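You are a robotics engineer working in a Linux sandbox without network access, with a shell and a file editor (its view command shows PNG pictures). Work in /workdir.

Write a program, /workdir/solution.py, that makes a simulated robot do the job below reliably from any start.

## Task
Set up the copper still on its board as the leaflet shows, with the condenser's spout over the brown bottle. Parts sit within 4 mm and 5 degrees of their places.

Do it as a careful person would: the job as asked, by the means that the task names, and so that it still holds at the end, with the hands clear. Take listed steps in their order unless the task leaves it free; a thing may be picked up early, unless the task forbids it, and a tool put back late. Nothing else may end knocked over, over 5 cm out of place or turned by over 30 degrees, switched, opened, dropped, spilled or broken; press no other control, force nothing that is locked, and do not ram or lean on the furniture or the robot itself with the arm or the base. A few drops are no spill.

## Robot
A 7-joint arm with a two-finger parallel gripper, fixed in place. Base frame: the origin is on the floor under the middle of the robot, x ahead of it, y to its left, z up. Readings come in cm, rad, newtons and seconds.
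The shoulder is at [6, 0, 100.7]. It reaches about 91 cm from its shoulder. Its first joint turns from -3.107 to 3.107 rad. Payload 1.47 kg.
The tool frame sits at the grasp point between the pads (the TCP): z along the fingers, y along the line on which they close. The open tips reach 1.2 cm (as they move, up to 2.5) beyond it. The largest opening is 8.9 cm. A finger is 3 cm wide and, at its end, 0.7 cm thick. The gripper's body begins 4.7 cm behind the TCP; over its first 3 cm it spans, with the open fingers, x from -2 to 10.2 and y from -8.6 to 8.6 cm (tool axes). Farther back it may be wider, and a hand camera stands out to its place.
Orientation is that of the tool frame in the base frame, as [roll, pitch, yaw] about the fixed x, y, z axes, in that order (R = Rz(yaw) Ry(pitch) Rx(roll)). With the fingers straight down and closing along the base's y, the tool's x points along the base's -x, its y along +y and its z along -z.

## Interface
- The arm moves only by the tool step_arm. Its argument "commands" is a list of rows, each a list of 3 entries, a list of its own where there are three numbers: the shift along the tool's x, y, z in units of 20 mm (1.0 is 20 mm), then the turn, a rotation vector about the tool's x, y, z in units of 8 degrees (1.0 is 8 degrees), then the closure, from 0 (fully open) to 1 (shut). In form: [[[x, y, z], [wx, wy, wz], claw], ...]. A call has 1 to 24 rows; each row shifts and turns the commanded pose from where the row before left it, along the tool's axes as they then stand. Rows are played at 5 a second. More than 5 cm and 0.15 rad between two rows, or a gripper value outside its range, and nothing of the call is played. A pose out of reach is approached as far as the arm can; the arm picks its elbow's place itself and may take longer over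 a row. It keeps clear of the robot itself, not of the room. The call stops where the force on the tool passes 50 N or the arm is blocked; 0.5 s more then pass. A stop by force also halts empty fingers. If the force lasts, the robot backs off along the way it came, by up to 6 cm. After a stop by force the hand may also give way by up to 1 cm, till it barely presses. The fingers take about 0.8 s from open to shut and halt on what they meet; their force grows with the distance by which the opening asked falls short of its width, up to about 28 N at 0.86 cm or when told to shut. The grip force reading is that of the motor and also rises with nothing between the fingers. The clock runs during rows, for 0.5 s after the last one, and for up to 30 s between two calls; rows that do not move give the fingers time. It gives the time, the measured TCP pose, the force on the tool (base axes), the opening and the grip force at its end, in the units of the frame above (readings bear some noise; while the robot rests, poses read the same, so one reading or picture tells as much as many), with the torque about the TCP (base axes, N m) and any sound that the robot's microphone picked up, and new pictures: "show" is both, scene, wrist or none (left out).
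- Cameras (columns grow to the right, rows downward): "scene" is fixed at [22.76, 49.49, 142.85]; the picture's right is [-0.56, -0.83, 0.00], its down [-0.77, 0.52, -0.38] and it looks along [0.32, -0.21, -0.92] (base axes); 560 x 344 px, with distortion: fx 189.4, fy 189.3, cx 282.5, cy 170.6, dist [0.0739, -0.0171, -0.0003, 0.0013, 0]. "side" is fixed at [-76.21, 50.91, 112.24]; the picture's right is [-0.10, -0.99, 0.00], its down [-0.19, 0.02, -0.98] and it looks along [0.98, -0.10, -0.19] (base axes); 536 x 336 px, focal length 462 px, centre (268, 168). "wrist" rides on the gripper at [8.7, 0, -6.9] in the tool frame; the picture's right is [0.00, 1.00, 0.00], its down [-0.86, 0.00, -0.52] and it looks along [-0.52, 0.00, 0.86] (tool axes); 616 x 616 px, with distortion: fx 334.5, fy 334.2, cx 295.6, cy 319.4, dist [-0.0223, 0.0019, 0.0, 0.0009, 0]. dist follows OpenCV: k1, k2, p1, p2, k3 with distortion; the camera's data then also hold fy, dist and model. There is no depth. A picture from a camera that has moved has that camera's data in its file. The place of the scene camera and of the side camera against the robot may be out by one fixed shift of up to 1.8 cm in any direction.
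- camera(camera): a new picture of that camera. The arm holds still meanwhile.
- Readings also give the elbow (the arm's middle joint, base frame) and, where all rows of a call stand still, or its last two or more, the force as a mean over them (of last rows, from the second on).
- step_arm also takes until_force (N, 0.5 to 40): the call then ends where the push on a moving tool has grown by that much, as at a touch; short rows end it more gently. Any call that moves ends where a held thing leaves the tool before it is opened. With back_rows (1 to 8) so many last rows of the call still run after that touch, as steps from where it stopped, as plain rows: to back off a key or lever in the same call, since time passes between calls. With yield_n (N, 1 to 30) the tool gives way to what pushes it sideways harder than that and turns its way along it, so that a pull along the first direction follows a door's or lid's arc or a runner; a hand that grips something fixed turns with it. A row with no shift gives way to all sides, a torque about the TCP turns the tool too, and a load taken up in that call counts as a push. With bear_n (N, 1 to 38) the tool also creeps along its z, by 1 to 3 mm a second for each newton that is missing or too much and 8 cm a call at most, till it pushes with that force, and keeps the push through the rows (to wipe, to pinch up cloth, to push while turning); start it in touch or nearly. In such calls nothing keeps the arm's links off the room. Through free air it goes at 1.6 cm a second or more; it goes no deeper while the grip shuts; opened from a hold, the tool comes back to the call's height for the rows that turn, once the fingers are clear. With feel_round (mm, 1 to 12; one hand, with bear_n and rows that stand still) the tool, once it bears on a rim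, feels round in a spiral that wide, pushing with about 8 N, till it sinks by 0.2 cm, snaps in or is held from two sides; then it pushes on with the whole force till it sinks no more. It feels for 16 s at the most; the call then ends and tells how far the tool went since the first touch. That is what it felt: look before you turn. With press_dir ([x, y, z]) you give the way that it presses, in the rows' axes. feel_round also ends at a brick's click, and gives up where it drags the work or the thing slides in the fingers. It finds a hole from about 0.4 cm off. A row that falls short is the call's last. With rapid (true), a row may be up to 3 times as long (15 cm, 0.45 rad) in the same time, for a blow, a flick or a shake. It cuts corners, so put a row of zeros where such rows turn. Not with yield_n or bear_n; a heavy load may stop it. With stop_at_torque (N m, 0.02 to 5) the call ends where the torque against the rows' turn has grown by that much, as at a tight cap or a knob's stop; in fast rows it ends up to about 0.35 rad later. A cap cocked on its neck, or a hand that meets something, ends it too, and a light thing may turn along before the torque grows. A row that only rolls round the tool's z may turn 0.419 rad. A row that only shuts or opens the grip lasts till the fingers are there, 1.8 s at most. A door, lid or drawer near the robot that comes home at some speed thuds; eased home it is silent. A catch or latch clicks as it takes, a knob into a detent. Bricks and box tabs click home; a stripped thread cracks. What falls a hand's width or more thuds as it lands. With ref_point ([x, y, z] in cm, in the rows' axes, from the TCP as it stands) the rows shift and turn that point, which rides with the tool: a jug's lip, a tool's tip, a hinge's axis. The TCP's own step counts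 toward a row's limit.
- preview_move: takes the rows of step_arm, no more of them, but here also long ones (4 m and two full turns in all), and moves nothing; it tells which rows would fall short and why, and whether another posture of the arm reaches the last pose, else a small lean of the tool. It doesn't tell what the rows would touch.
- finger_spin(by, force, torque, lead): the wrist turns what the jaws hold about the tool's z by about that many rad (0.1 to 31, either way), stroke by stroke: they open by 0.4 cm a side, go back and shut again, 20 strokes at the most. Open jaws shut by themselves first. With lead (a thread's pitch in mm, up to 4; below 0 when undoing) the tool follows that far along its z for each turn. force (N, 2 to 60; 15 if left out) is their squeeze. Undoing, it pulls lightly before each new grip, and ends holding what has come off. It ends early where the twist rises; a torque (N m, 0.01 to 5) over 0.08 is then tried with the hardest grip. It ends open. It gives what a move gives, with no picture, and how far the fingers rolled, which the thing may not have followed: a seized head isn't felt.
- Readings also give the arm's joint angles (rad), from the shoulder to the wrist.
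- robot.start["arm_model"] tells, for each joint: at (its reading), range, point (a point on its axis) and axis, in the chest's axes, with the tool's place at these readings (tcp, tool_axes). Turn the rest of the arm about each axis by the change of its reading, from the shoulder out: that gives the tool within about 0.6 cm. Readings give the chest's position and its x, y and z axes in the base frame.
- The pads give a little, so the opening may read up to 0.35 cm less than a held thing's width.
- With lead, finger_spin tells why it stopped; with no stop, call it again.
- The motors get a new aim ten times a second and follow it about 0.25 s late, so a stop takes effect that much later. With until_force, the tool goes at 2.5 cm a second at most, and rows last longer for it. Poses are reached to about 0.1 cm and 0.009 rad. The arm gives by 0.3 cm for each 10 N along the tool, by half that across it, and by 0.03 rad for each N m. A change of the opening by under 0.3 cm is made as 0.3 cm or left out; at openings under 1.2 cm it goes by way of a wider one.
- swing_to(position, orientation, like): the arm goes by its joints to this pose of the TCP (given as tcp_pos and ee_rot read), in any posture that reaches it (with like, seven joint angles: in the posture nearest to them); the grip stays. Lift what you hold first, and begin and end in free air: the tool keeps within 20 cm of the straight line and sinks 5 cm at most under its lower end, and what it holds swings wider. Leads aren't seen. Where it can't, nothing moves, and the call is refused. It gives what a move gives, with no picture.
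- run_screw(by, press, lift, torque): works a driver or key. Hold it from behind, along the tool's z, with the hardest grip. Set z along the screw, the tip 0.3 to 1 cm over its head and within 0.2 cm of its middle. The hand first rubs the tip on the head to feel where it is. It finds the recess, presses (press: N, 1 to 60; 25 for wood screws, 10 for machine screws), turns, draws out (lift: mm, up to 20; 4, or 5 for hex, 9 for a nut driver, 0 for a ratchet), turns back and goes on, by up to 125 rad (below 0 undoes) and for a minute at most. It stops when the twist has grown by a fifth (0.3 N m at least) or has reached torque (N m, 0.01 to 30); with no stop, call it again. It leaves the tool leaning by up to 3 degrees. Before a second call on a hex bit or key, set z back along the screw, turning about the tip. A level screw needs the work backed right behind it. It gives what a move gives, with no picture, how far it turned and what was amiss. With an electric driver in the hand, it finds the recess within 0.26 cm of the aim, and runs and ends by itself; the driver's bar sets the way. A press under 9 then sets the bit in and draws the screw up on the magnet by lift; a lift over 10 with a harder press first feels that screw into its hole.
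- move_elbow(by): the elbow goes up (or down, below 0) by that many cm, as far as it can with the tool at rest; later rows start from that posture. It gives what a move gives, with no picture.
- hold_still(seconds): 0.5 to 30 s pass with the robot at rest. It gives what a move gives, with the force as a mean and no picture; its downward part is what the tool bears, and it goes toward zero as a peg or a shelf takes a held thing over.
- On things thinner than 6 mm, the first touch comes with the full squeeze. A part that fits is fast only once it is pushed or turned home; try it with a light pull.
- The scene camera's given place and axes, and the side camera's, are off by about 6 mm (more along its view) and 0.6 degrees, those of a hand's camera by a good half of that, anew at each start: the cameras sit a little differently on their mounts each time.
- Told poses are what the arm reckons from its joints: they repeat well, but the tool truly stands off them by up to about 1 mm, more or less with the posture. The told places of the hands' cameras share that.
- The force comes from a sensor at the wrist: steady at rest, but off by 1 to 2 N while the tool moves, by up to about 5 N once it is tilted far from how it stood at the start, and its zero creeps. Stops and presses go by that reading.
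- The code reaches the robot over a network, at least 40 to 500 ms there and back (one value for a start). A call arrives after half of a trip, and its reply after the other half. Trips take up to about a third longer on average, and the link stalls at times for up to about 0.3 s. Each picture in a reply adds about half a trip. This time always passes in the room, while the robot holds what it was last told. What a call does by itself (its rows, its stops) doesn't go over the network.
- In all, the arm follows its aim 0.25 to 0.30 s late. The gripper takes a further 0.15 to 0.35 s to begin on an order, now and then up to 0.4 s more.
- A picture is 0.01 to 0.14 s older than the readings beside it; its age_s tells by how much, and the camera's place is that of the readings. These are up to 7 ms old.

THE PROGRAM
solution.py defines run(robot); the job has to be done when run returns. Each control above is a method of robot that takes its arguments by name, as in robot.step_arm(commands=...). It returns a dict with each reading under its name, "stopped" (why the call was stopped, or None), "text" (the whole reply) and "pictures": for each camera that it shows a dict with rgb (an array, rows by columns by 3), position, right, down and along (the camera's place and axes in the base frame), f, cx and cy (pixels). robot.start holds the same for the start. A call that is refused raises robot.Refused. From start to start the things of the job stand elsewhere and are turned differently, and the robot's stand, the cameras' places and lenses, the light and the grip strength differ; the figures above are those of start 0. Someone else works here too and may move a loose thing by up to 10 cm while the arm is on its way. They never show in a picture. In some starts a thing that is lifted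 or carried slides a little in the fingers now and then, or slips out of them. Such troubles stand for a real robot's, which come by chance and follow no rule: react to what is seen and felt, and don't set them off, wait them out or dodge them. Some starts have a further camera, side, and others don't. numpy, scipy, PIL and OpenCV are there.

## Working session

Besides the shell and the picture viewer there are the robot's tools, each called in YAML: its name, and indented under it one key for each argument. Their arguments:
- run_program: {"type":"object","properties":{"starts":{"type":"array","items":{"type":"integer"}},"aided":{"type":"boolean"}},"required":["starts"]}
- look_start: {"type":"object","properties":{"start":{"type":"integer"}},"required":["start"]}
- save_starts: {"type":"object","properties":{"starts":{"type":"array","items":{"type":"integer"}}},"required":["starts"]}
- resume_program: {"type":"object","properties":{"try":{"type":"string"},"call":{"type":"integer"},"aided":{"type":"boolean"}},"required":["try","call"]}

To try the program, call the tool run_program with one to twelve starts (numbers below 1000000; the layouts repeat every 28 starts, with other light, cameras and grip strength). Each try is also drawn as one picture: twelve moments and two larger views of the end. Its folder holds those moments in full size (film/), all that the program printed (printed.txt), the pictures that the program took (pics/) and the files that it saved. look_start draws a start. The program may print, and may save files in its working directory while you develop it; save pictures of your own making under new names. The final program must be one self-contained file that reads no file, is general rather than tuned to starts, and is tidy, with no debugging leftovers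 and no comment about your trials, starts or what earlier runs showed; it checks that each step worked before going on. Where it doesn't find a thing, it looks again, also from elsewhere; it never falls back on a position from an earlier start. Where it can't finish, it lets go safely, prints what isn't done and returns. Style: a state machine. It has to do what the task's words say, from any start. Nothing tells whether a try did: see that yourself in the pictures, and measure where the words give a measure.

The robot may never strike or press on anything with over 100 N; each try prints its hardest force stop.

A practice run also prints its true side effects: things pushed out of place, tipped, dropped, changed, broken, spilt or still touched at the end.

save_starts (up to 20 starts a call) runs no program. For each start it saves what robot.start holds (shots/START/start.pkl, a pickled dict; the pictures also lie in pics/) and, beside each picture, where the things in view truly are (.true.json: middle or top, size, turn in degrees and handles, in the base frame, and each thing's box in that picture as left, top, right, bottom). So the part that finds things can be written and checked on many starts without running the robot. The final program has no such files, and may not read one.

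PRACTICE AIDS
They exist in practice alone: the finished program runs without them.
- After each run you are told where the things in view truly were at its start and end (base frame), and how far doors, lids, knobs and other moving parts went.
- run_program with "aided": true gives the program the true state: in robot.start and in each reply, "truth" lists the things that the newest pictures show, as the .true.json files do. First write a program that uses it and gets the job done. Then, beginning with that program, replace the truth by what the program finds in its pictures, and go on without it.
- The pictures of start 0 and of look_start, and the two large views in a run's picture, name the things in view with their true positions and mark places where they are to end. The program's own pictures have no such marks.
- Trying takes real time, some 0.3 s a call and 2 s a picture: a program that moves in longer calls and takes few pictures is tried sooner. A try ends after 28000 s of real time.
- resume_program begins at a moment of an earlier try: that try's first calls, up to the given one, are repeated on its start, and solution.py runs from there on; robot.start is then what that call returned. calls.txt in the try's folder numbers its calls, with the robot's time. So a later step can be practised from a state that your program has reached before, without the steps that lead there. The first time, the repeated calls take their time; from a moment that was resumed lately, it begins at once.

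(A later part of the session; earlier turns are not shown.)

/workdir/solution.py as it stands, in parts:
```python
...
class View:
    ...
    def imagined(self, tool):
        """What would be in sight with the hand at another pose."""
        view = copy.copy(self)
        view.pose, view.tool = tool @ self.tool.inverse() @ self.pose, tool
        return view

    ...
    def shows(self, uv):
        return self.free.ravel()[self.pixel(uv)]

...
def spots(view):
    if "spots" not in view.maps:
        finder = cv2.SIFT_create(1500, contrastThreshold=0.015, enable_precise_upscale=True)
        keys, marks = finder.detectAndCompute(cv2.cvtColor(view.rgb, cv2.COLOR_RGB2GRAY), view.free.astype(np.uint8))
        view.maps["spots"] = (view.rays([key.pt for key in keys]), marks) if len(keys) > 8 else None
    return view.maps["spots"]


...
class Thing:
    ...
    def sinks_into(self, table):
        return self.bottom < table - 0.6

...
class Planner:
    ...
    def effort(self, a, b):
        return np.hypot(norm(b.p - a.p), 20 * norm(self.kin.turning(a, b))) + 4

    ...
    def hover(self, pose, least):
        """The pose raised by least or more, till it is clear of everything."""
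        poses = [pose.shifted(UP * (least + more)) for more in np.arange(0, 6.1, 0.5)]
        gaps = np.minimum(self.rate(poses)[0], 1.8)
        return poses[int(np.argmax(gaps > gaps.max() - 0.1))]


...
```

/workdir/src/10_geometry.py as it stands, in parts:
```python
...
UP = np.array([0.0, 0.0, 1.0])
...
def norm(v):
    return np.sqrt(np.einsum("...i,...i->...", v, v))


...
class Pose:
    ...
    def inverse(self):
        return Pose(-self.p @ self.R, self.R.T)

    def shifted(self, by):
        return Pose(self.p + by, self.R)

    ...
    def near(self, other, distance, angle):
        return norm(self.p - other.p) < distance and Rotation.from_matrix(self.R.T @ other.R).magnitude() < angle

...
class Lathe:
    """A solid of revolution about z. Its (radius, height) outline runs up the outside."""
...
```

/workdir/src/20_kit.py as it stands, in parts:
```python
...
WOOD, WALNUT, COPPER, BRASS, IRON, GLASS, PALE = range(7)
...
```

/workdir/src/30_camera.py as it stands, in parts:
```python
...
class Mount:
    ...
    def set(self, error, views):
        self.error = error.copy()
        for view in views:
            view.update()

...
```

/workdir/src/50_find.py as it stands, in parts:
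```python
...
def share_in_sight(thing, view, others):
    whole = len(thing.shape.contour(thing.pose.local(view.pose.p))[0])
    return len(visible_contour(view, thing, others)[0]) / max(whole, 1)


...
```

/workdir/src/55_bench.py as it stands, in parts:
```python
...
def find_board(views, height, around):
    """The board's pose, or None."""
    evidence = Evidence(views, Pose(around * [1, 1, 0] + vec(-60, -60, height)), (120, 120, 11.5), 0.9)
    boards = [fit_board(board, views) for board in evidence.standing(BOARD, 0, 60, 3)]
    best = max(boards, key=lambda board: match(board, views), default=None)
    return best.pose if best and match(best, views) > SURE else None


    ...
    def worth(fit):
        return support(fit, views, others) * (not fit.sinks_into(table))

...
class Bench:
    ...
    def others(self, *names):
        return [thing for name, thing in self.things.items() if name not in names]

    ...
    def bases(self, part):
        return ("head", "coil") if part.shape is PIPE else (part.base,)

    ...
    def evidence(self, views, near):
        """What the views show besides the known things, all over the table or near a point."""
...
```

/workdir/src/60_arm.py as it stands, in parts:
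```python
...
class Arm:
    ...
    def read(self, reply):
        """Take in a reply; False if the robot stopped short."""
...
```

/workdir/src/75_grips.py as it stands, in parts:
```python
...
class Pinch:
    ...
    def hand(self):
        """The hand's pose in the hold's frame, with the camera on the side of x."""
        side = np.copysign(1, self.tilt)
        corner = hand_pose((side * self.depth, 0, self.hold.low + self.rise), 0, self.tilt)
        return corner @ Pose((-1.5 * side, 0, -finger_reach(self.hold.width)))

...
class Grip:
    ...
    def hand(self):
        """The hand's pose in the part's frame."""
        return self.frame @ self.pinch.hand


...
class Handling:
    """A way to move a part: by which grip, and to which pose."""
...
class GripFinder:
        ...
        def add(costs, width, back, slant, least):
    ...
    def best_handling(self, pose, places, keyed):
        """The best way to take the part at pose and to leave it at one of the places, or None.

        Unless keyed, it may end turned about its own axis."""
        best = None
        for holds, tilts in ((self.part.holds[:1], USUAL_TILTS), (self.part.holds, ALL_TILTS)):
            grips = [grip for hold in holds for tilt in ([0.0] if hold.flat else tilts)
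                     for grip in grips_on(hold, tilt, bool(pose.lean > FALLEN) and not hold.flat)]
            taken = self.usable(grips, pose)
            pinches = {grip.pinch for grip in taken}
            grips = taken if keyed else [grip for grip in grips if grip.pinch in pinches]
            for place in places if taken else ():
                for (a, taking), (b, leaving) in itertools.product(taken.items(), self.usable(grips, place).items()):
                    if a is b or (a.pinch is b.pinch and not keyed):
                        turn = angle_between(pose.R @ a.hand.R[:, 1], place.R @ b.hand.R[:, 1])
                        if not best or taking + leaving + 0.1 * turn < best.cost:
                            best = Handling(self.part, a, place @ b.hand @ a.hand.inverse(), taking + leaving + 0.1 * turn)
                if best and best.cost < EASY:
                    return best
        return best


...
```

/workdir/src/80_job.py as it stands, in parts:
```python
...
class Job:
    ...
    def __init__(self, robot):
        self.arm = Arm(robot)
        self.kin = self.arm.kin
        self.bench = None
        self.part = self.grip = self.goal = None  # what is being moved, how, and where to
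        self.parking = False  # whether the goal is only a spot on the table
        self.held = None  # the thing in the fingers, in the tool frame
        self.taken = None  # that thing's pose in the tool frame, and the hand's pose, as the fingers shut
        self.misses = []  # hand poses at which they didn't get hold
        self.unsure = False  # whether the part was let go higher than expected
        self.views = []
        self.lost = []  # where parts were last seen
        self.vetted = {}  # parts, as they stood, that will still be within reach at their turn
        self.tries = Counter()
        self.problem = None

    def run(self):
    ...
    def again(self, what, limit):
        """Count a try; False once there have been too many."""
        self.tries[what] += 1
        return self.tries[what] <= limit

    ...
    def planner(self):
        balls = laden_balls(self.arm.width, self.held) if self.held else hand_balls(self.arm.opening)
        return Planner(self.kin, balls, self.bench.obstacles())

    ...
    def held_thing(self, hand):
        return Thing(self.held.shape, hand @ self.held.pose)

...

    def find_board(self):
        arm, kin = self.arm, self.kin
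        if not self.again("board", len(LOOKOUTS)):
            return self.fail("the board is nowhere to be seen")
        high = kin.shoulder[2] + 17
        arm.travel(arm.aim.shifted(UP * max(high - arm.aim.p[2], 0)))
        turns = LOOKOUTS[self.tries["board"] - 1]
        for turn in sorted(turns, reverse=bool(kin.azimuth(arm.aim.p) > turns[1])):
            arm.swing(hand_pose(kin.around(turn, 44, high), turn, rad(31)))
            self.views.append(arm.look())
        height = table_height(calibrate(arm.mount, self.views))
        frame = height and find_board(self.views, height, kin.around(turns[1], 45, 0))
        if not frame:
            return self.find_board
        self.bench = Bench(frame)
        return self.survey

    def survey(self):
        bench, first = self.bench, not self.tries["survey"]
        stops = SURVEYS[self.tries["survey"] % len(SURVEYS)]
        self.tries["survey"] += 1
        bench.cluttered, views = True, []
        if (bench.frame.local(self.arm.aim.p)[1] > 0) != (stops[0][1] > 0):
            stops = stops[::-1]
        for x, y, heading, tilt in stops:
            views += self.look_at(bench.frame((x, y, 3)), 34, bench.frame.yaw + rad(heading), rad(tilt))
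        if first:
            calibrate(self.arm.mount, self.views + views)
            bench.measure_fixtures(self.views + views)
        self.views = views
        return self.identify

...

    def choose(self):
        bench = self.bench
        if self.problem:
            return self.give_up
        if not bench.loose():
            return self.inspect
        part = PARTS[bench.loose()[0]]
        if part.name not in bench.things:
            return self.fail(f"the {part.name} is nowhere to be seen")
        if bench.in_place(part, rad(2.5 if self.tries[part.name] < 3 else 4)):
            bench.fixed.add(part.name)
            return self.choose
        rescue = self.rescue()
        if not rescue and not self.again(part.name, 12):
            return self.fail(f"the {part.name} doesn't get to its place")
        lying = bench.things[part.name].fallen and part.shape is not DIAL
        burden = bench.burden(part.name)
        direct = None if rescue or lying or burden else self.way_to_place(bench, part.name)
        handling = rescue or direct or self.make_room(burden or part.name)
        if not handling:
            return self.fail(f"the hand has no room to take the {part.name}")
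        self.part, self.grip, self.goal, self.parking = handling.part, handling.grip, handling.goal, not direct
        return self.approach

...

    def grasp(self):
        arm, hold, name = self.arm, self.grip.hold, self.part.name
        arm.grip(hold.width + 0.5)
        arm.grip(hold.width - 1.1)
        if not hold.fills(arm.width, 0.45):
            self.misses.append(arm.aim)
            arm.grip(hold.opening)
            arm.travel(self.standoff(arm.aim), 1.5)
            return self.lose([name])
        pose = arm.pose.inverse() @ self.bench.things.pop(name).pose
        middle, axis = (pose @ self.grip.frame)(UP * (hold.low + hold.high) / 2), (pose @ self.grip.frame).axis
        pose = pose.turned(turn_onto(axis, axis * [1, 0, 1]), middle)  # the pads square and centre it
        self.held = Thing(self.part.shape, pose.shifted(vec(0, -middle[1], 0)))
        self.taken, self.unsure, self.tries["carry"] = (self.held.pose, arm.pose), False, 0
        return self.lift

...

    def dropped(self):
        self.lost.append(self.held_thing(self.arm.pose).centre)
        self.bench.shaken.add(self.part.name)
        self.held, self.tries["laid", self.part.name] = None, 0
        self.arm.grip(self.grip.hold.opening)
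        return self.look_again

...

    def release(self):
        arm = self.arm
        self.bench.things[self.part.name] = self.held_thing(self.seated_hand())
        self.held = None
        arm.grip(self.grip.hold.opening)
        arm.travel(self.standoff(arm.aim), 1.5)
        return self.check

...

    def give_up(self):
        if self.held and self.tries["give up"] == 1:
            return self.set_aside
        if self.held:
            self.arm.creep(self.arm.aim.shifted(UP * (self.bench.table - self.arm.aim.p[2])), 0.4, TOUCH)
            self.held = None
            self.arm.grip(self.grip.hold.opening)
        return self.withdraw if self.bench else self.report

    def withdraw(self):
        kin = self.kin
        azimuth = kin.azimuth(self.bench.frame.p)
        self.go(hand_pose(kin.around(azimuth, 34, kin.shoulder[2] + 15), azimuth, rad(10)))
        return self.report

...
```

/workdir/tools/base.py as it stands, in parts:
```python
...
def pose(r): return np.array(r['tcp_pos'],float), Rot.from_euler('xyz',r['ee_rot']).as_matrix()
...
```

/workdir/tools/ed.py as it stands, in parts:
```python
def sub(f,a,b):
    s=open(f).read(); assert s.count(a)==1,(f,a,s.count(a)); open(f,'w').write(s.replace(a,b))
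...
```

```bash
cd /workdir; cat src/*.py > /tmp/final.py; python -m pyflakes /tmp/final.py 2>&1 | head; python - <<'E'
import ast,re,collections
s=open('/tmp/final.py').read(); t=ast.parse(s)
words=collections.Counter(re.findall(r'[A-Za-z_]\w*',re.sub(r'""".*?"""|#.*','',s)))
defs=set()
for n in ast.walk(t):
    if isinstance(n,(ast.FunctionDef,ast.ClassDef)): defs.add(n.name)
    if isinstance(n,ast.Name) and isinstance(n.ctx,ast.Store): defs.add(n.id)
    if isinstance(n,ast.Attribute) and isinstance(n.ctx,ast.Store): defs.add(n.attr)
    if isinstance(n,(ast.Import,ast.ImportFrom)): defs|={a.asname or a.name for a in n.names}
print('once:',[d for d in defs if words[d]<2])
# unused locals/args
for f in ast.walk(t):
    if isinstance(f,ast.FunctionDef):
        st={n.id for n in ast.walk(f) if isinstance(n,ast.Name) and isinstance(n.ctx,ast.Store)}|{a.arg for a in f.args.args}
        ld={n.id for n in ast.walk(f) if isinstance(n,ast.Name) and isinstance(n.ctx,ast.Load)}
        u=st-ld-{'_','self'}
        if u: print(f.name,u)
attr_st={n.attr for n in ast.walk(t) if isinstance(n,ast.Attribute) and isinstance(n.ctx,ast.Store)}
attr_ld={n.attr for n in ast.walk(t) if isinstance(n,ast.Attribute) and isinstance(n.ctx,ast.Load)}
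print(attr_st-attr_ld)
for i,l in enumerate(s.split('\n'),1):
    if len(l)>120: print(i,len(l),l.strip()[:200])
E
grep -n "self\.bench" src/80_job.py
```

```text
python3.13: No module named pyflakes
once: ['__call__', '__matmul__']
contour {'eye'}
set()
340 121 Lathe(PALE, [(0, 0), (0.19, 0.15), (0.19, 1.95), (0.58, 1.95), (0.58, 2.55), (1.46, 2.55), (1.46, 3.68), (0, 3.68)]))
751 121 return self if self.sinks_into(table) else Thing(self.shape, self.pose.shifted(UP * max(table - self.bottom, 0)))
865 122 return sorted(views, key=lambda view: -share_in_sight(thing, view, others) / norm(view.pose.p - thing.centre))[:count]
952 121 poses = [self.frame @ Pose(self.cell * spots[scores[:, i].argmax()], turns[i]) @ Pose(-anchor) for i in best]
1245 121 evidence, guesses = parts and self.evidence(views, near), self.any_guesses if last else self.standing_guesses
1381 121 if not self.aim or reply["stopped"] or "out of reach" in reply["text"] or not self.pose.near(self.aim, 1.5, 0.1):
1718 123 best = Handling(self.part, a, place @ b.hand @ a.hand.inverse(), taking + leaving + 0.1 * turn)
2087 123 shares = [share_in_sight(bench.things[name], view.imagined(pose), bench.others(name) + [self.held_thing(pose)])
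2159 124 costs += [0.005 * self.planner().effort(self.arm.aim, hand) if level_enough(hand) else np.inf for hand in hands]
27:        self.bench = None
61:        bench, names = self.bench, set(names)
67:        self.bench.shaken |= names
72:        return Planner(self.kin, balls, self.bench.obstacles())
77:        height = self.bench.table + (0 if self.held else COIL.height + 2)  # an empty hand passes over the parts
98:        bench = self.bench
107:        pose = self.bench.things[self.part.name].pose
108:        return backed(hand, STANDOFF, self.finder(self.bench, self.part).descents([hand], self.grip.hold, pose)[1][0])
119:        (pose, then), hand, others = self.taken, view.tool, self.bench.others()
121:        loose = self.part.name in self.bench.shaken and self.part.shape is not DIAL
129:        place = self.goal if self.parking else self.bench.place(self.part)
150:        self.bench = Bench(frame)
154:        bench, first = self.bench, not self.tries["survey"]
170:        bench, places = self.bench, self.lost
187:        bench, seen = self.bench, []
222:        bench = self.bench
237:        bench = self.bench
247:        bench = self.bench
274:        arm, bench, name = self.arm, self.bench, self.part.name
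278:        if name in self.bench.shaken:
283:        if name in self.bench.shaken and views:
299:        bench, name = self.bench, self.part.name
308:        hand = self.bench.things[self.part.name].pose @ self.grip.hand
327:        pose = arm.pose.inverse() @ self.bench.things.pop(name).pose
344:        self.bench.shaken.add(self.part.name)
351:        bench, planner = self.bench, self.planner()
382:        bench = self.bench
422:        bench, part, robot = self.bench, self.part, self.kin.shoulder
439:        arm, bench, name = self.arm, self.bench, self.part.name
459:        self.bench.things[self.part.name] = self.held_thing(self.seated_hand())
467:        bench, name = self.bench, self.part.name
487:        gone = self.vanished(self.look_round(self.bench.frame((0, 1, 16)), 36))
494:            self.arm.creep(self.arm.aim.shifted(UP * (self.bench.table - self.arm.aim.p[2])), 0.4, TOUCH)
497:        return self.withdraw if self.bench else self.report
501:        azimuth = kin.azimuth(self.bench.frame.p)
507:            print(f"Not in place: {', '.join(self.bench.loose() if self.bench else PARTS)}. Reason: {self.problem}.")
```

```bash
cd /workdir; cp -r src /tmp/src_before_tidy; python - <<'E'
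exec(open('tools/ed.py').read())
f='src/10_geometry.py'
s=open(f).read()
open(f,'w').write('''"""Sets up the copper still on its board.

The wrist camera finds the board and the parts by fitting their shapes to pictures from several sides. The parts
then go on in the leaflet's order: each is looked at closely, gripped, measured in the fingers, lowered till it
bears on its base, and looked at again. A part that was moved or has slipped out is searched for and taken anew.
The steps are the states of the class Job, at the end of this file.
"""

'''+s)
sub('src/20_kit.py','''    Lathe(PALE, [(0, 0), (0.19, 0.15), (0.19, 1.95), (0.58, 1.95), (0.58, 2.55), (1.46, 2.55), (1.46, 3.68), (0, 3.68)]))''',
'''    Lathe(PALE, [(0, 0), (0.19, 0.15), (0.19, 1.95), (0.58, 1.95), (0.58, 2.55),
                 (1.46, 2.55), (1.46, 3.68), (0, 3.68)]))''')
sub('src/40_fit.py','''        return self if self.sinks_into(table) else Thing(self.shape, self.pose.shifted(UP * max(table - self.bottom, 0)))''',
'''        if self.sinks_into(table):
            return self
        return Thing(self.shape, self.pose.shifted(UP * max(table - self.bottom, 0)))''')
sub('src/50_find.py','''    return sorted(views, key=lambda view: -share_in_sight(thing, view, others) / norm(view.pose.p - thing.centre))[:count]''',
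'''    def worth(view):
        return share_in_sight(thing, view, others) / norm(view.pose.p - thing.centre)

    return sorted(views, key=worth, reverse=True)[:count]''')
sub('src/50_find.py','''            poses = [self.frame @ Pose(self.cell * spots[scores[:, i].argmax()], turns[i]) @ Pose(-anchor) for i in best]
            groups.append((scores.max(), [Thing(shape, pose) for pose in poses]))''',
'''            poses = [Pose(self.cell * spots[scores[:, i].argmax()], turns[i]) @ Pose(-anchor) for i in best]
            groups.append((scores.max(), [Thing(shape, self.frame @ pose) for pose in poses]))''')
sub('src/55_bench.py','''            evidence, guesses = parts and self.evidence(views, near), self.any_guesses if last else self.standing_guesses
''','''            evidence = self.evidence(views, near) if parts else None
            guesses = self.any_guesses if last else self.standing_guesses
''')
sub('src/60_arm.py','''        if not self.aim or reply["stopped"] or "out of reach" in reply["text"] or not self.pose.near(self.aim, 1.5, 0.1):
''','''        stopped = reply["stopped"] or "out of reach" in reply["text"]
        if stopped or not self.aim or not self.pose.near(self.aim, 1.5, 0.1):
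''')
sub('src/75_grips.py','''                        if not best or taking + leaving + 0.1 * turn < best.cost:
                            best = Handling(self.part, a, place @ b.hand @ a.hand.inverse(), taking + leaving + 0.1 * turn)
''','''                        cost = taking + leaving + 0.1 * turn
                        if not best or cost < best.cost:
                            best = Handling(self.part, a, place @ b.hand @ a.hand.inverse(), cost)
''')
f='src/80_job.py'
sub(f,'''            shares = [share_in_sight(bench.things[name], view.imagined(pose), bench.others(name) + [self.held_thing(pose)])
                      for name in bench.bases(self.part)]
            return min(shares) - 0.02 * norm(pose.p - hover.p)
''','''            there, held = view.imagined(pose), self.held_thing(pose)
            shares = [share_in_sight(bench.things[name], there, bench.others(name) + [held])
                      for name in bench.bases(self.part)]
            return min(shares) - 0.02 * norm(pose.p - hover.p)

''')
sub(f,'''        bench, part, robot = self.bench, self.part, self.kin.shoulder
        if not self.again("set aside", 12):''','''        bench, part, robot, planner = self.bench, self.part, self.kin.shoulder, self.planner()
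        if not self.again("set aside", 12):''')
sub(f,'''0.005 * self.planner().effort(''','''0.005 * planner.effort(''')
sub(f,'''        self.bench.shaken |= names''','''        bench.shaken |= names''')
sub(f,'''        if name in self.bench.shaken:''','''        if name in bench.shaken:''')
sub(f,'''        if name in self.bench.shaken and views:''','''        if name in bench.shaken and views:''')
sub(f,'''        self.tries = Counter()
        self.problem = None
''','''        self.tries = Counter()
        self.problem = None  # why the job can't be finished
''')
sub(f,'''    def find_board(self):
''','''    def find_board(self):
        """Look down from high up, further round each time, till the board shows."""
''')
sub(f,'''    def survey(self):
''','''    def survey(self):
        """Take pictures all over the table, from other places than the time before."""
''')
sub(f,'''    def choose(self):
''','''    def choose(self):
        """Tick off what is in its place, and decide what to move next, by which grip and where to."""
''')
sub(f,'''    def grasp(self):
''','''    def grasp(self):
        """Shut the fingers, and see by their opening that they are on the part."""
''')
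sub(f,'''    def dropped(self):
''','''    def dropped(self):
        """Note where the part left the fingers."""
''')
sub(f,'''    def release(self):
''','''    def release(self):
        """Let go and back away."""
''')
sub(f,'''    def give_up(self):
''','''    def give_up(self):
        """Put down what the fingers hold: on a free spot or, failing that, on what is below."""
''')
sub(f,'''    def withdraw(self):
''','''    def withdraw(self):
        """Take the hand clear of the table."""
''')
E
tools/build.sh final; awk 'length>120' solution.py; wc -l solution.py; grep -n -i -E "truth|start [0-9]|trial|debug|open\(" solution.py; cp solution.py tools/final_v1.py
```

```text
2269 solution.py
```

run_program:
  starts: [1000]

```text
start 1000: the program ran to its end; ended at 771 s after 386 calls; force stops 0; side effects: none; picture: runs/029_start1000/film.png
truly, at the start (base frame, cm): spirit burner middle [10.8, 40.1, 75.1], turned -41.0 degrees; stove ring middle [10.8, 61.6, 75.8], turned 33.0 degrees; copper pot middle [5.7, 49.7, 76.9], turned -39.0 degrees; herb sieve middle [16.7, 44.7, 74.8], turned -134.0 degrees; herb column middle [29.3, 60.6, 75.6], turned 163.0 degrees; onion head middle [20.1, 73.1, 76.6], turned 14.0 degrees; receiver bottle middle [36.2, 26.7, 76.6], turned 69.0 degrees; condenser cup middle [45.8, 13.1, 76.3], turned 96.0 degrees; cooling coil middle [50.1, 28.4, 77.5], turned -30.0 degrees; swan neck pipe middle [23.2, 30.2, 79.7], turned -45.0 degrees; dial thermometer middle [30.2, 36.3, 74.9], turned -86.0 degrees; kettle lid middle [74.0, -1.8, 112.5], turned to -0.0 degrees (shut 0.0, open 82.0); mug middle [59.4, -21.2, 95.7], turned -45.0 degrees; kettle middle [75.9, -3.8, 102.4], turned -45.0 degrees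; kettle base middle [73.7, -1.6, 92.1], turned -45.0 degrees; kettle switch middle [70.8, -12.3, 94.8], turned to 0.0 degrees (shut 0.0, open 14.0)
truly, at the end (base frame, cm): spirit burner middle [29.2, 46.3, 76.7], turned -41.0 degrees; stove ring middle [29.2, 46.3, 77.4], turned 34.0 degrees; copper pot middle [29.2, 46.3, 83.3], turned -39.0 degrees; herb sieve middle [29.3, 46.2, 86.8], turned -174.0 degrees; herb column middle [29.2, 46.2, 88.8], turned 164.0 degrees; onion head middle [29.1, 46.2, 94.0], turned -2.0 degrees; receiver bottle middle [42.0, 33.2, 78.2], turned -11.0 degrees; condenser cup middle [38.9, 36.6, 86.0], turned -46.0 degrees; cooling coil middle [37.4, 38.2, 87.6], turned -29.0 degrees; swan neck pipe middle [33.3, 42.1, 96.4], turned -43.0 degrees; dial thermometer middle [30.3, 45.0, 102.1], turned -58.0 degrees; still leaflet middle [53.4, 42.2, 87.5], turned -47.0 degrees
truly, parts that move: kettle lid turns from 0 (shut) to 82 (open) degrees: -0 at the start, -0 to -0 on the way, -0 at the end; kettle switch turns from 0 (shut) to 14 (open) degrees: 0 at the start, 0 to 0 on the way, 0 at the end
The still is set up.
```

View /workdir/runs/029_start1000/film.png

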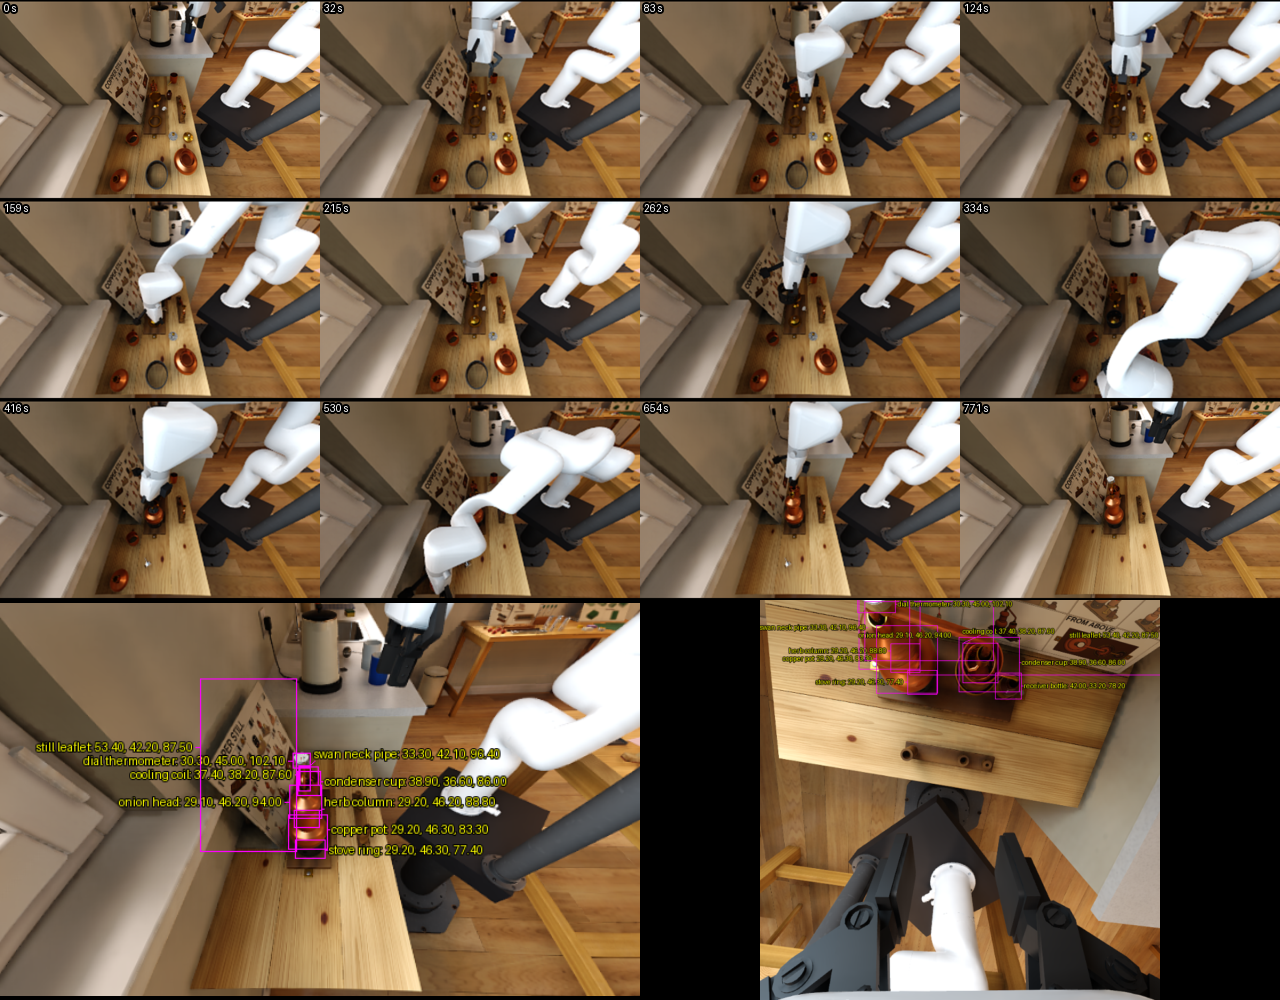

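run_program:
  starts: [1001,1002,1003,1004,1005,1006,1007,1008,1009,1010,1011,1012]

```text
start 1001: the program ran to its end; ended at 580 s after 324 calls; force stops 0; side effects: none; picture: runs/030_start1001/film.png
truly, at the start (base frame, cm): spirit burner middle [17.5, 46.0, 75.1], turned -103.0 degrees; stove ring middle [21.1, 67.0, 75.8], turned -45.0 degrees; copper pot middle [12.8, 57.8, 76.9], turned -52.0 degrees; herb sieve middle [26.4, 50.8, 74.8], turned 28.0 degrees; herb column middle [37.1, 68.9, 75.6], turned 100.0 degrees; onion head middle [28.3, 75.2, 76.6], turned -117.0 degrees; receiver bottle middle [63.4, 21.3, 76.6], turned 117.0 degrees; condenser cup middle [50.4, 17.3, 76.3], turned -55.0 degrees; cooling coil middle [53.0, 28.3, 77.5], turned -21.0 degrees; swan neck pipe middle [30.3, 37.3, 79.7], turned -45.0 degrees; dial thermometer middle [43.2, 25.0, 74.8], turned 105.0 degrees; still leaflet middle [60.5, 48.3, 87.5], turned -47.0 degrees
truly, at the end (base frame, cm): spirit burner middle [36.2, 53.3, 76.7], turned -103.0 degrees; stove ring middle [36.3, 53.3, 77.4], turned -45.0 degrees; copper pot middle [36.3, 53.3, 83.3], turned -52.0 degrees; herb sieve middle [36.4, 53.4, 86.8], turned 38.0 degrees; herb column middle [36.3, 53.2, 88.8], turned 100.0 degrees; onion head middle [36.3, 53.2, 94.0], turned -137.0 degrees; receiver bottle middle [49.0, 40.4, 78.2], turned 76.0 degrees; condenser cup middle [46.0, 43.7, 86.0], turned -44.0 degrees; cooling coil middle [44.5, 45.1, 87.6], turned -22.0 degrees; swan neck pipe middle [40.4, 49.2, 96.4], turned -45.0 degrees; dial thermometer middle [37.3, 52.2, 102.1], turned 100.0 degrees
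truly, parts that move: kettle lid turns from 0 (shut) to 82 (open) degrees: -0 at the start, -0 to -0 on the way, -0 at the end; kettle switch turns from 0 (shut) to 14 (open) degrees: 0 at the start, 0 to 0 on the way, 0 at the end
The still is set up.

start 1002: the program ran to its end; ended at 626 s after 310 calls; force stops 0; side effects: none; picture: runs/030_start1002/film.png
truly, at the start (base frame, cm): spirit burner middle [49.6, -3.9, 75.1], turned 54.0 degrees; stove ring middle [57.8, 22.3, 75.8], turned -102.0 degrees; copper pot middle [45.2, 25.8, 76.9], turned 169.0 degrees; herb sieve middle [45.0, 8.3, 74.8], turned -30.0 degrees; herb column middle [48.9, -12.4, 75.6], turned -95.0 degrees; onion head middle [71.5, 15.2, 76.6], turned -85.0 degrees; receiver bottle middle [59.8, -33.6, 76.6], turned 69.0 degrees; condenser cup middle [46.3, -34.9, 76.3], turned -165.0 degrees; cooling coil middle [52.4, -25.9, 77.5], turned 17.0 degrees; swan neck pipe middle [42.8, -5.1, 79.7], turned -90.0 degrees; dial thermometer middle [41.3, -24.9, 74.8], turned -156.0 degrees
truly, at the end (base frame, cm): spirit burner middle [58.3, 2.1, 76.7], turned 84.0 degrees; stove ring middle [58.3, 2.0, 77.4], turned -102.0 degrees; copper pot middle [58.3, 2.0, 83.3], turned 169.0 degrees; herb sieve middle [58.4, 2.0, 86.8], turned -10.0 degrees; herb column middle [58.2, 2.0, 88.8], turned -95.0 degrees; onion head middle [58.3, 2.1, 94.0], turned -125.0 degrees; receiver bottle middle [58.3, -16.1, 78.2], turned -61.0 degrees; condenser cup middle [58.4, -11.5, 86.0], turned -89.0 degrees; cooling coil middle [58.5, -9.4, 87.6], turned 17.0 degrees; swan neck pipe middle [58.4, -3.7, 96.4], turned -89.0 degrees; dial thermometer middle [58.3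, 0.6, 102.1], turned -156.0 degrees
truly, parts that move: kettle lid turns from 0 (shut) to 82 (open) degrees: -0 at the start, -0 to -0 on the way, -0 at the end; kettle switch turns from 0 (shut) to 14 (open) degrees: 0 at the start, 0 to 0 on the way, 0 at the end
The still is set up.

start 1003: the program ran to its end; ended at 674 s after 356 calls; force stops 0; side effects: none; picture: runs/030_start1003/film.png
truly, at the start (base frame, cm): spirit burner middle [25.0, 43.5, 75.1], turned 147.0 degrees; stove ring middle [15.2, 67.5, 75.8], turned -53.0 degrees; copper pot middle [5.0, 59.0, 76.9], turned -40.0 degrees; herb sieve middle [17.1, 47.1, 74.8], turned 24.0 degrees; herb column middle [34.2, 70.9, 75.6], turned -39.0 degrees; onion head middle [21.7, 76.9, 76.6], turned -54.0 degrees; receiver bottle middle [51.5, 21.3, 76.6], turned 81.0 degrees; condenser cup middle [38.1, 25.4, 76.3], turned 43.0 degrees; cooling coil middle [52.7, 31.6, 77.5], turned 147.0 degrees; swan neck pipe middle [23.2, 37.3, 79.7], turned -45.0 degrees; dial thermometer middle [34.8, 35.6, 74.8], turned 108.0 degrees; still leaflet middle [53.5, 49.2, 87.5], turned -45.0 degrees; kettle lid middle [74.0, 5.3, 112.5], turned to -0.0 degrees (shut 0.0, open 82.0); kettle base middle [73.7, 5.5, 92.1], turned -45.0 degrees; kettle middle [75.9, 3.3, 102.4], turned -45.0 degrees; kettle switch middle [70.8, -5.3, 94.8], turned to 0.0 degrees (shut 0.0, open 14.0)
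truly, at the end (base frame, cm): spirit burner middle [29.1, 53.3, 76.7], turned 177.0 degrees; stove ring middle [29.2, 53.3, 77.4], turned -53.0 degrees; copper pot middle [29.2, 53.3, 83.3], turned -40.0 degrees; herb sieve middle [29.2, 53.4, 86.8], turned 13.0 degrees; herb column middle [29.3, 53.4, 88.8], turned -105.0 degrees; onion head middle [29.3, 53.5, 94.0], turned -103.0 degrees; receiver bottle middle [42.1, 40.2, 78.2], turned 101.0 degrees; condenser cup middle [38.9, 43.8, 86.0], turned -44.0 degrees; cooling coil middle [37.3, 45.2, 87.6], turned 147.0 degrees; swan neck pipe middle [33.3, 49.4, 96.4], turned -46.0 degrees; dial thermometer middle [30.4, 52.5, 102.1], turned 111.0 degrees
truly, parts that move: kettle lid turns from 0 (shut) to 82 (open) degrees: -0 at the start, -0 to -0 on the way, -0 at the end; kettle switch turns from 0 (shut) to 14 (open) degrees: 0 at the start, 0 to 0 on the way, 0 at the end; top sink unit drawer slides from 0 (shut) to 475 (open) mm: 0 at the start, 0 to 0 on the way, 0 at the end
The still is set up.

start 1004: the program ran to its end; ended at 539 s after 308 calls; force stops 0; side effects: none; picture: runs/030_start1004/film.png
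truly, at the start (base frame, cm): spirit burner middle [22.2, 39.6, 75.1], turned 137.0 degrees; stove ring middle [10.6, 66.0, 75.8], turned -48.0 degrees; copper pot middle [5.2, 53.5, 76.9], turned 58.0 degrees; herb sieve middle [28.0, 33.6, 74.8], turned -151.0 degrees; herb column middle [17.7, 49.3, 75.6], turned -164.0 degrees; onion head middle [26.5, 61.0, 76.6], turned -33.0 degrees; receiver bottle middle [36.5, 27.0, 76.6], turned -86.0 degrees; condenser cup middle [32.0, 18.4, 76.3], turned 152.0 degrees; cooling coil middle [51.8, 16.0, 77.5], turned 137.0 degrees; swan neck pipe middle [23.2, 30.2, 79.7], turned -45.0 degrees; dial thermometer middle [42.5, 29.2, 74.8], turned -139.0 degrees; still leaflet middle [51.8, 43.6, 87.5], turned -44.0 degrees; kettle lid middle [74.0, -1.8, 112.5], turned to -0.0 degrees (shut 0.0, open 82.0)
truly, at the end (base frame, cm): spirit burner middle [29.2, 46.3, 76.7], turned 178.0 degrees; stove ring middle [29.3, 46.2, 77.4], turned -48.0 degrees; copper pot middle [29.3, 46.2, 83.3], turned 58.0 degrees; herb sieve middle [29.3, 46.3, 86.8], turned -161.0 degrees; herb column middle [29.2, 46.3, 88.8], turned 177.0 degrees; onion head middle [29.3, 46.3, 94.0], turned -53.0 degrees; receiver bottle middle [42.2, 33.2, 78.2], turned -46.0 degrees; condenser cup middle [38.8, 36.7, 86.0], turned -45.0 degrees; cooling coil middle [37.4, 38.1, 87.6], turned 147.0 degrees; swan neck pipe middle [33.4, 42.1, 96.4], turned -45.0 degrees; dial thermometer middle [30.4, 45.1, 102.1], turned -144.0 degrees; still leaflet middle [51.8, 43.6, 87.5], turned -44.0 degrees
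truly, parts that move: kettle lid turns from 0 (shut) to 82 (open) degrees: -0 at the start, -0 to -0 on the way, -0 at the end; kettle switch turns from 0 (shut) to 14 (open) degrees: 0 at the start, 0 to 0 on the way, 0 at the end
The still is set up.

start 1005: the program ran to its end; ended at 633 s after 336 calls; force stops 0; side effects: none; picture: runs/030_start1005/film.png
truly, at the start (base frame, cm): spirit burner middle [41.2, 42.2, 75.1], turned -163.0 degrees; stove ring middle [30.1, 62.6, 75.8], turned -136.0 degrees; copper pot middle [19.8, 55.5, 76.9], turned 129.0 degrees; herb sieve middle [31.6, 45.1, 74.8], turned -79.0 degrees; herb column middle [48.6, 66.1, 75.6], turned 79.0 degrees; onion head middle [41.6, 73.6, 76.6], turned -40.0 degrees; receiver bottle middle [49.9, 33.7, 76.6], turned -66.0 degrees; condenser cup middle [64.4, 17.3, 76.3], turned 26.0 degrees; cooling coil middle [66.5, 33.3, 77.5], turned 35.0 degrees; swan neck pipe middle [40.9, 33.8, 79.7], turned -45.0 degrees; dial thermometer middle [59.2, 29.8, 74.8], turned 67.0 degrees
truly, at the end (base frame, cm): spirit burner middle [47.0, 49.7, 76.7], turned 167.0 degrees; stove ring middle [46.8, 49.7, 77.4], turned -141.0 degrees; copper pot middle [46.8, 49.8, 83.3], turned 129.0 degrees; herb sieve middle [46.8, 49.9, 86.8], turned -49.0 degrees; herb column middle [46.8, 49.7, 88.8], turned 79.0 degrees; onion head middle [46.8, 49.8, 94.0], turned -49.0 degrees; receiver bottle middle [59.7, 36.8, 78.2], turned 4.0 degrees; condenser cup middle [56.5, 40.2, 86.0], turned -45.0 degrees; cooling coil middle [55.1, 41.9, 87.6], turned 35.0 degrees; swan neck pipe middle [51.0, 45.8, 96.4], turned -43.0 degrees; dial thermometer middle [47.9,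 48.8, 102.1], turned 72.0 degrees
truly, parts that move: kettle lid turns from 0 (shut) to 82 (open) degrees: -0 at the start, -0 to -0 on the way, -0 at the end; kettle switch turns from 0 (shut) to 14 (open) degrees: 0 at the start, 0 to 0 on the way, 0 at the end
The still is set up.

start 1006: the program ran to its end; ended at 611 s after 323 calls; force stops 0; side effects: none; picture: runs/030_start1006/film.png
truly, at the start (base frame, cm): spirit burner middle [16.6, 39.2, 75.1], turned 103.0 degrees; stove ring middle [38.1, 64.9, 75.8], turned 56.0 degrees; copper pot middle [15.9, 54.9, 76.9], turned -62.0 degrees; herb sieve middle [24.1, 43.2, 74.8], turned 9.0 degrees; herb column middle [31.0, 56.4, 75.6], turned 12.0 degrees; onion head middle [23.2, 65.3, 76.6], turned 47.0 degrees; receiver bottle middle [31.6, 35.7, 76.6], turned 138.0 degrees; condenser cup middle [49.9, 17.6, 76.3], turned -139.0 degrees; cooling coil middle [63.8, 22.1, 77.5], turned 38.0 degrees; swan neck pipe middle [30.3, 30.2, 79.7], turned -45.0 degrees; dial thermometer middle [37.8, 16.9, 74.8], turned -118.0 degrees
truly, at the end (base frame, cm): spirit burner middle [36.2, 46.2, 76.7], turned 106.0 degrees; stove ring middle [36.3, 46.1, 77.4], turned -54.0 degrees; copper pot middle [36.3, 46.2, 83.3], turned -62.0 degrees; herb sieve middle [36.3, 46.2, 86.8], turned -1.0 degrees; herb column middle [36.2, 46.2, 88.8], turned 1.0 degrees; onion head middle [36.3, 46.2, 94.0], turned 47.0 degrees; receiver bottle middle [49.0, 33.3, 78.2], turned 48.0 degrees; condenser cup middle [46.0, 36.5, 86.0], turned -43.0 degrees; cooling coil middle [44.5, 38.1, 87.6], turned 58.0 degrees; swan neck pipe middle [40.4, 42.2, 96.4], turned -45.0 degrees; dial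 thermometer middle [37.3, 45.2, 102.1], turned -113.0 degrees
truly, parts that move: kettle lid turns from 0 (shut) to 82 (open) degrees: -0 at the start, -0 to -0 on the way, -0 at the end; kettle switch turns from 0 (shut) to 14 (open) degrees: 0 at the start, 0 to 0 on the way, 0 at the end
The still is set up.

start 1007: the program ran to its end; ended at 563 s after 316 calls; force stops 0; side effects: none; picture: runs/030_start1007/film.png
truly, at the start (base frame, cm): spirit burner middle [65.0, 30.3, 75.1], turned -91.0 degrees; stove ring middle [54.5, 33.5, 75.8], turned -104.0 degrees; copper pot middle [39.9, 24.1, 76.9], turned -104.0 degrees; herb sieve middle [43.3, 6.9, 74.8], turned -115.0 degrees; herb column middle [71.1, 21.0, 75.6], turned 100.0 degrees; onion head middle [61.6, 20.9, 76.6], turned -166.0 degrees; receiver bottle middle [50.8, -26.0, 76.6], turned -91.0 degrees; condenser cup middle [38.7, -21.1, 76.3], turned 64.0 degrees; cooling coil middle [48.5, -18.3, 77.5], turned 156.0 degrees; swan neck pipe middle [37.8, 4.9, 79.7], turned -90.0 degrees; dial thermometer middle [45.4, -6.6, 74.8], turned -3.0 degrees; still leaflet middle [67.7, -8.0, 87.5], turned -90.0 degrees
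truly, at the end (base frame, cm): spirit burner middle [53.3, 12.0, 76.7], turned -91.0 degrees; stove ring middle [53.3, 12.0, 77.4], turned -105.0 degrees; copper pot middle [53.3, 12.0, 83.3], turned -105.0 degrees; herb sieve middle [53.4, 12.1, 86.8], turned -115.0 degrees; herb column middle [53.4, 12.1, 88.8], turned -21.0 degrees; onion head middle [53.4, 12.0, 94.0], turned 175.0 degrees; receiver bottle middle [53.2, -6.2, 78.2], turned -71.0 degrees; condenser cup middle [53.4, -1.6, 86.0], turned -90.0 degrees; cooling coil middle [53.4, 0.5, 87.6], turned 155.0 degrees; swan neck pipe middle [53.4, 6.2, 96.4], turned -90.0 degrees; dial thermometer middle [53.4, 10.5, 102.1], turned -2.0 degrees; still leaflet middle [67.7, -8.0, 87.5], turned -90.0 degrees
truly, parts that move: kettle lid turns from 0 (shut) to 82 (open) degrees: -0 at the start, -0 to -0 on the way, -0 at the end; kettle switch turns from 0 (shut) to 14 (open) degrees: 0 at the start, 0 to 0 on the way, 0 at the end
The still is set up.

start 1008: the program ran to its end; ended at 605 s after 324 calls; force stops 0; side effects: none; picture: runs/030_start1008/film.png
truly, at the start (base frame, cm): spirit burner middle [30.2, 41.1, 75.1], turned 39.0 degrees; stove ring middle [43.6, 64.9, 75.8], turned -58.0 degrees; copper pot middle [23.8, 55.0, 76.9], turned -131.0 degrees; herb sieve middle [38.9, 43.8, 74.8], turned -133.0 degrees; herb column middle [50.6, 71.7, 75.6], turned -47.0 degrees; onion head middle [31.7, 70.7, 76.6], turned 73.0 degrees; receiver bottle middle [46.7, 37.6, 76.6], turned 144.0 degrees; condenser cup middle [65.4, 27.2, 76.3], turned -158.0 degrees; cooling coil middle [61.9, 13.7, 77.5], turned 16.0 degrees; swan neck pipe middle [40.9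, 33.8, 79.7], turned -45.0 degrees; dial thermometer middle [56.4, 31.5, 74.9], turned 130.0 degrees
truly, at the end (base frame, cm): spirit burner middle [46.9, 49.6, 76.7], turned 7.0 degrees; stove ring middle [46.9, 49.7, 77.4], turned -108.0 degrees; copper pot middle [46.7, 49.7, 83.3], turned -130.0 degrees; herb sieve middle [46.7, 49.8, 86.8], turned -133.0 degrees; herb column middle [46.7, 49.8, 88.8], turned -117.0 degrees; onion head middle [46.8, 49.8, 94.0], turned 64.0 degrees; receiver bottle middle [59.6, 36.8, 78.2], turned -145.0 degrees; condenser cup middle [56.6, 40.3, 86.0], turned -44.0 degrees; cooling coil middle [55.0, 41.8, 87.6], turned 16.0 degrees; swan neck pipe middle [50.9, 45.8, 96.4], turned -44.0 degrees; dial thermometer middle [47.9, 48.7, 102.1], turned 128.0 degrees
truly, parts that move: kettle lid turns from 0 (shut) to 82 (open) degrees: -0 at the start, -0 to -0 on the way, -0 at the end; kettle switch turns from 0 (shut) to 14 (open) degrees: 0 at the start, 0 to 0 on the way, 0 at the end
The still is set up.

start 1009: the program ran to its end; ended at 633 s after 348 calls; force stops 0; side effects: none; picture: runs/030_start1009/film.png
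truly, at the start (base frame, cm): spirit burner middle [37.9, 18.3, 75.1], turned 3.0 degrees; stove ring middle [46.7, 28.8, 75.8], turned 91.0 degrees; copper pot middle [33.6, 29.1, 76.9], turned -97.0 degrees; herb sieve middle [39.3, -7.6, 74.8], turned 48.0 degrees; herb column middle [56.8, 16.3, 75.6], turned 151.0 degrees; onion head middle [58.8, 26.1, 76.6], turned -102.0 degrees; receiver bottle middle [47.5, -32.1, 76.6], turned 1.0 degrees; condenser cup middle [36.8, -24.4, 76.3], turned 0.0 degrees; cooling coil middle [48.4, -23.7, 77.5], turned 63.0 degrees; swan neck pipe middle [32.8, -0.1, 79.7], turned -90.0 degrees; dial thermometer middle [41.7, 6.1, 74.8], turned 92.0 degrees
truly, at the end (base frame, cm): spirit burner middle [48.3, 7.0, 76.7], turned 4.0 degrees; stove ring middle [48.4, 6.9, 77.4], turned 91.0 degrees; copper pot middle [48.4, 6.9, 83.3], turned -97.0 degrees; herb sieve middle [48.3, 6.9, 86.8], turned 48.0 degrees; herb column middle [48.4, 7.0, 88.8], turned 145.0 degrees; onion head middle [48.4, 6.9, 94.0], turned -109.0 degrees; receiver bottle middle [48.2, -11.1, 78.2], turned -128.0 degrees; condenser cup middle [48.2, -6.6, 86.0], turned -89.0 degrees; cooling coil middle [48.3, -4.6, 87.6], turned 61.0 degrees; swan neck pipe middle [48.4, 1.1, 96.4], turned -90.0 degrees; dial thermometer middle [48.4, 5.4, 102.1], turned 41.0 degrees; still leaflet middle [61.6, -11.0, 87.5], turned -90.0 degrees
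truly, parts that move: kettle lid turns from 0 (shut) to 82 (open) degrees: -0 at the start, -0 to -0 on the way, -0 at the end; top sink unit drawer slides from 0 (shut) to 475 (open) mm: 0 at the start, 0 to 0 on the way, 0 at the end; second sink unit drawer slides from 0 (shut) to 475 (open) mm: 0 at the start, 0 to 0 on the way, 0 at the end
The still is set up.

start 1010: the program ran to its end; ended at 527 s after 307 calls; force stops 0; side effects: none; picture: runs/030_start1010/film.png
truly, at the start (base frame, cm): spirit burner middle [20.3, 43.7, 75.1], turned -63.0 degrees; stove ring middle [22.7, 57.1, 75.8], turned -32.0 degrees; copper pot middle [10.3, 51.4, 76.9], turned -46.0 degrees; herb sieve middle [33.2, 36.4, 74.8], turned 57.0 degrees; herb column middle [37.4, 63.2, 75.6], turned 118.0 degrees; onion head middle [28.3, 71.9, 76.6], turned 166.0 degrees; receiver bottle middle [43.2, 15.2, 76.6], turned -107.0 degrees; condenser cup middle [47.8, 25.3, 76.3], turned 57.0 degrees; cooling coil middle [61.2, 24.1, 77.5], turned -51.0 degrees; swan neck pipe middle [30.3, 30.2, 79.7], turned -45.0 degrees; dial thermometer middle [32.1, 21.7, 74.8], turned 13.0 degrees
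truly, at the end (base frame, cm): spirit burner middle [36.3, 46.1, 76.7], turned -62.0 degrees; stove ring middle [36.2, 46.3, 77.4], turned -25.0 degrees; copper pot middle [36.2, 46.2, 83.3], turned -46.0 degrees; herb sieve middle [36.2, 46.2, 86.8], turned 57.0 degrees; herb column middle [36.3, 46.2, 88.8], turned 167.0 degrees; onion head middle [36.2, 46.2, 94.0], turned 146.0 degrees; receiver bottle middle [49.1, 33.4, 78.2], turned -157.0 degrees; condenser cup middle [45.9, 36.6, 86.0], turned -44.0 degrees; cooling coil middle [44.3, 38.0, 87.6], turned -40.0 degrees; swan neck pipe middle [40.3, 42.1, 96.4], turned -45.0 degrees; dial thermometer middle [37.3, 45.2, 102.1], turned 18.0 degrees
truly, parts that move: kettle lid turns from 0 (shut) to 82 (open) degrees: -0 at the start, -0 to -0 on the way, -0 at the end; kettle switch turns from 0 (shut) to 14 (open) degrees: 0 at the start, 0 to 0 on the way, 0 at the end
The still is set up.

start 1011: the program ran to its end; ended at 750 s after 357 calls; force stops 0; side effects: none; picture: runs/030_start1011/film.png
truly, at the start (base frame, cm): spirit burner middle [37.5, 16.6, 75.1], turned 176.0 degrees; stove ring middle [49.6, 33.7, 75.8], turned -84.0 degrees; copper pot middle [36.3, 34.8, 76.9], turned 16.0 degrees; herb sieve middle [45.4, 23.4, 74.8], turned -48.0 degrees; herb column middle [65.1, 19.0, 75.6], turned -160.0 degrees; onion head middle [61.5, 31.8, 76.6], turned -124.0 degrees; receiver bottle middle [37.9, -28.3, 76.6], turned 149.0 degrees; condenser cup middle [41.3, -8.7, 76.3], turned 70.0 degrees; cooling coil middle [53.2, -18.4, 77.5], turned 41.0 degrees; swan neck pipe middle [37.8, 4.9, 79.7], turned -90.0 degrees; dial thermometer middle [56.8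, -10.0, 74.5], turned -118.0 degrees; still leaflet middle [67.7, -8.0, 87.5], turned -90.0 degrees
truly, at the end (base frame, cm): spirit burner middle [53.2, 12.0, 76.7], turned 166.0 degrees; stove ring middle [53.4, 12.1, 77.4], turned -84.0 degrees; copper pot middle [53.3, 12.0, 83.3], turned 7.0 degrees; herb sieve middle [53.3, 12.1, 86.8], turned -18.0 degrees; herb column middle [53.3, 12.0, 88.8], turned -111.0 degrees; onion head middle [53.2, 12.1, 94.0], turned -144.0 degrees; receiver bottle middle [53.4, -6.1, 78.2], turned 9.0 degrees; condenser cup middle [53.3, -1.6, 86.0], turned -90.0 degrees; cooling coil middle [53.4, 0.5, 87.6], turned 41.0 degrees; swan neck pipe middle [53.3, 6.3, 96.4], turned -89.0 degrees; dial thermometer middle [53.2, 10.7, 102.1], turned -6.0 degrees; still leaflet middle [67.7, -8.0, 87.5], turned -90.0 degrees
truly, parts that move: kettle lid turns from 0 (shut) to 82 (open) degrees: -0 at the start, -0 to -0 on the way, -0 at the end; kettle switch turns from 0 (shut) to 14 (open) degrees: 0 at the start, 0 to 0 on the way, 0 at the end; top sink unit drawer slides from 0 (shut) to 475 (open) mm: 0 at the start, 0 to 0 on the way, 0 at the end
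The still is set up.

start 1012: the program ran to its end; ended at 683 s after 334 calls; force stops 0; side effects: none; picture: runs/030_start1012/film.png
truly, at the start (base frame, cm): spirit burner middle [23.6, 39.1, 75.1], turned 79.0 degrees; stove ring middle [15.2, 60.5, 75.8], turned -33.0 degrees; copper pot middle [5.8, 52.3, 76.9], turned 40.0 degrees; herb sieve middle [15.2, 42.5, 74.8], turned -82.0 degrees; herb column middle [31.6, 63.5, 75.6], turned 67.0 degrees; onion head middle [21.5, 69.3, 76.6], turned -50.0 degrees; receiver bottle middle [30.4, 32.4, 76.6], turned 81.0 degrees; condenser cup middle [44.3, 13.8, 76.3], turned -74.0 degrees; cooling coil middle [49.2, 27.1, 77.5], turned -139.0 degrees; swan neck pipe middle [23.2, 30.2, 79.7], turned -45.0 degrees; dial thermometer middle [30.9, 15.9, 74.8], turned -105.0 degrees; still leaflet middle [52.1, 42.9, 87.5], turned -46.0 degrees
truly, at the end (base frame, cm): spirit burner middle [29.1, 46.2, 76.7], turned 119.0 degrees; stove ring middle [29.2, 46.3, 77.4], turned -32.0 degrees; copper pot middle [29.2, 46.3, 83.3], turned 40.0 degrees; herb sieve middle [29.3, 46.3, 86.8], turned -122.0 degrees; herb column middle [29.1, 46.4, 88.8], turned 78.0 degrees; onion head middle [29.1, 46.5, 94.0], turned -100.0 degrees; receiver bottle middle [42.0, 33.3, 78.2], turned 15.0 degrees; condenser cup middle [38.8, 36.6, 86.0], turned -44.0 degrees; cooling coil middle [37.3, 38.2, 87.6], turned -139.0 degrees; swan neck pipe middle [33.2, 42.3, 96.4], turned -45.0 degrees; dial thermometer middle [30.2, 45.4, 102.1], turned -100.0 degrees; still leaflet middle [52.1, 42.9, 87.5], turned -46.0 degrees
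truly, parts that move: kettle switch turns from 0 (shut) to 14 (open) degrees: 0 at the start, 0 to 0 on the way, 0 at the end; kettle lid turns from 0 (shut) to 82 (open) degrees: -0 at the start, -0 to -0 on the way, -0 at the end
The still is set up.
```

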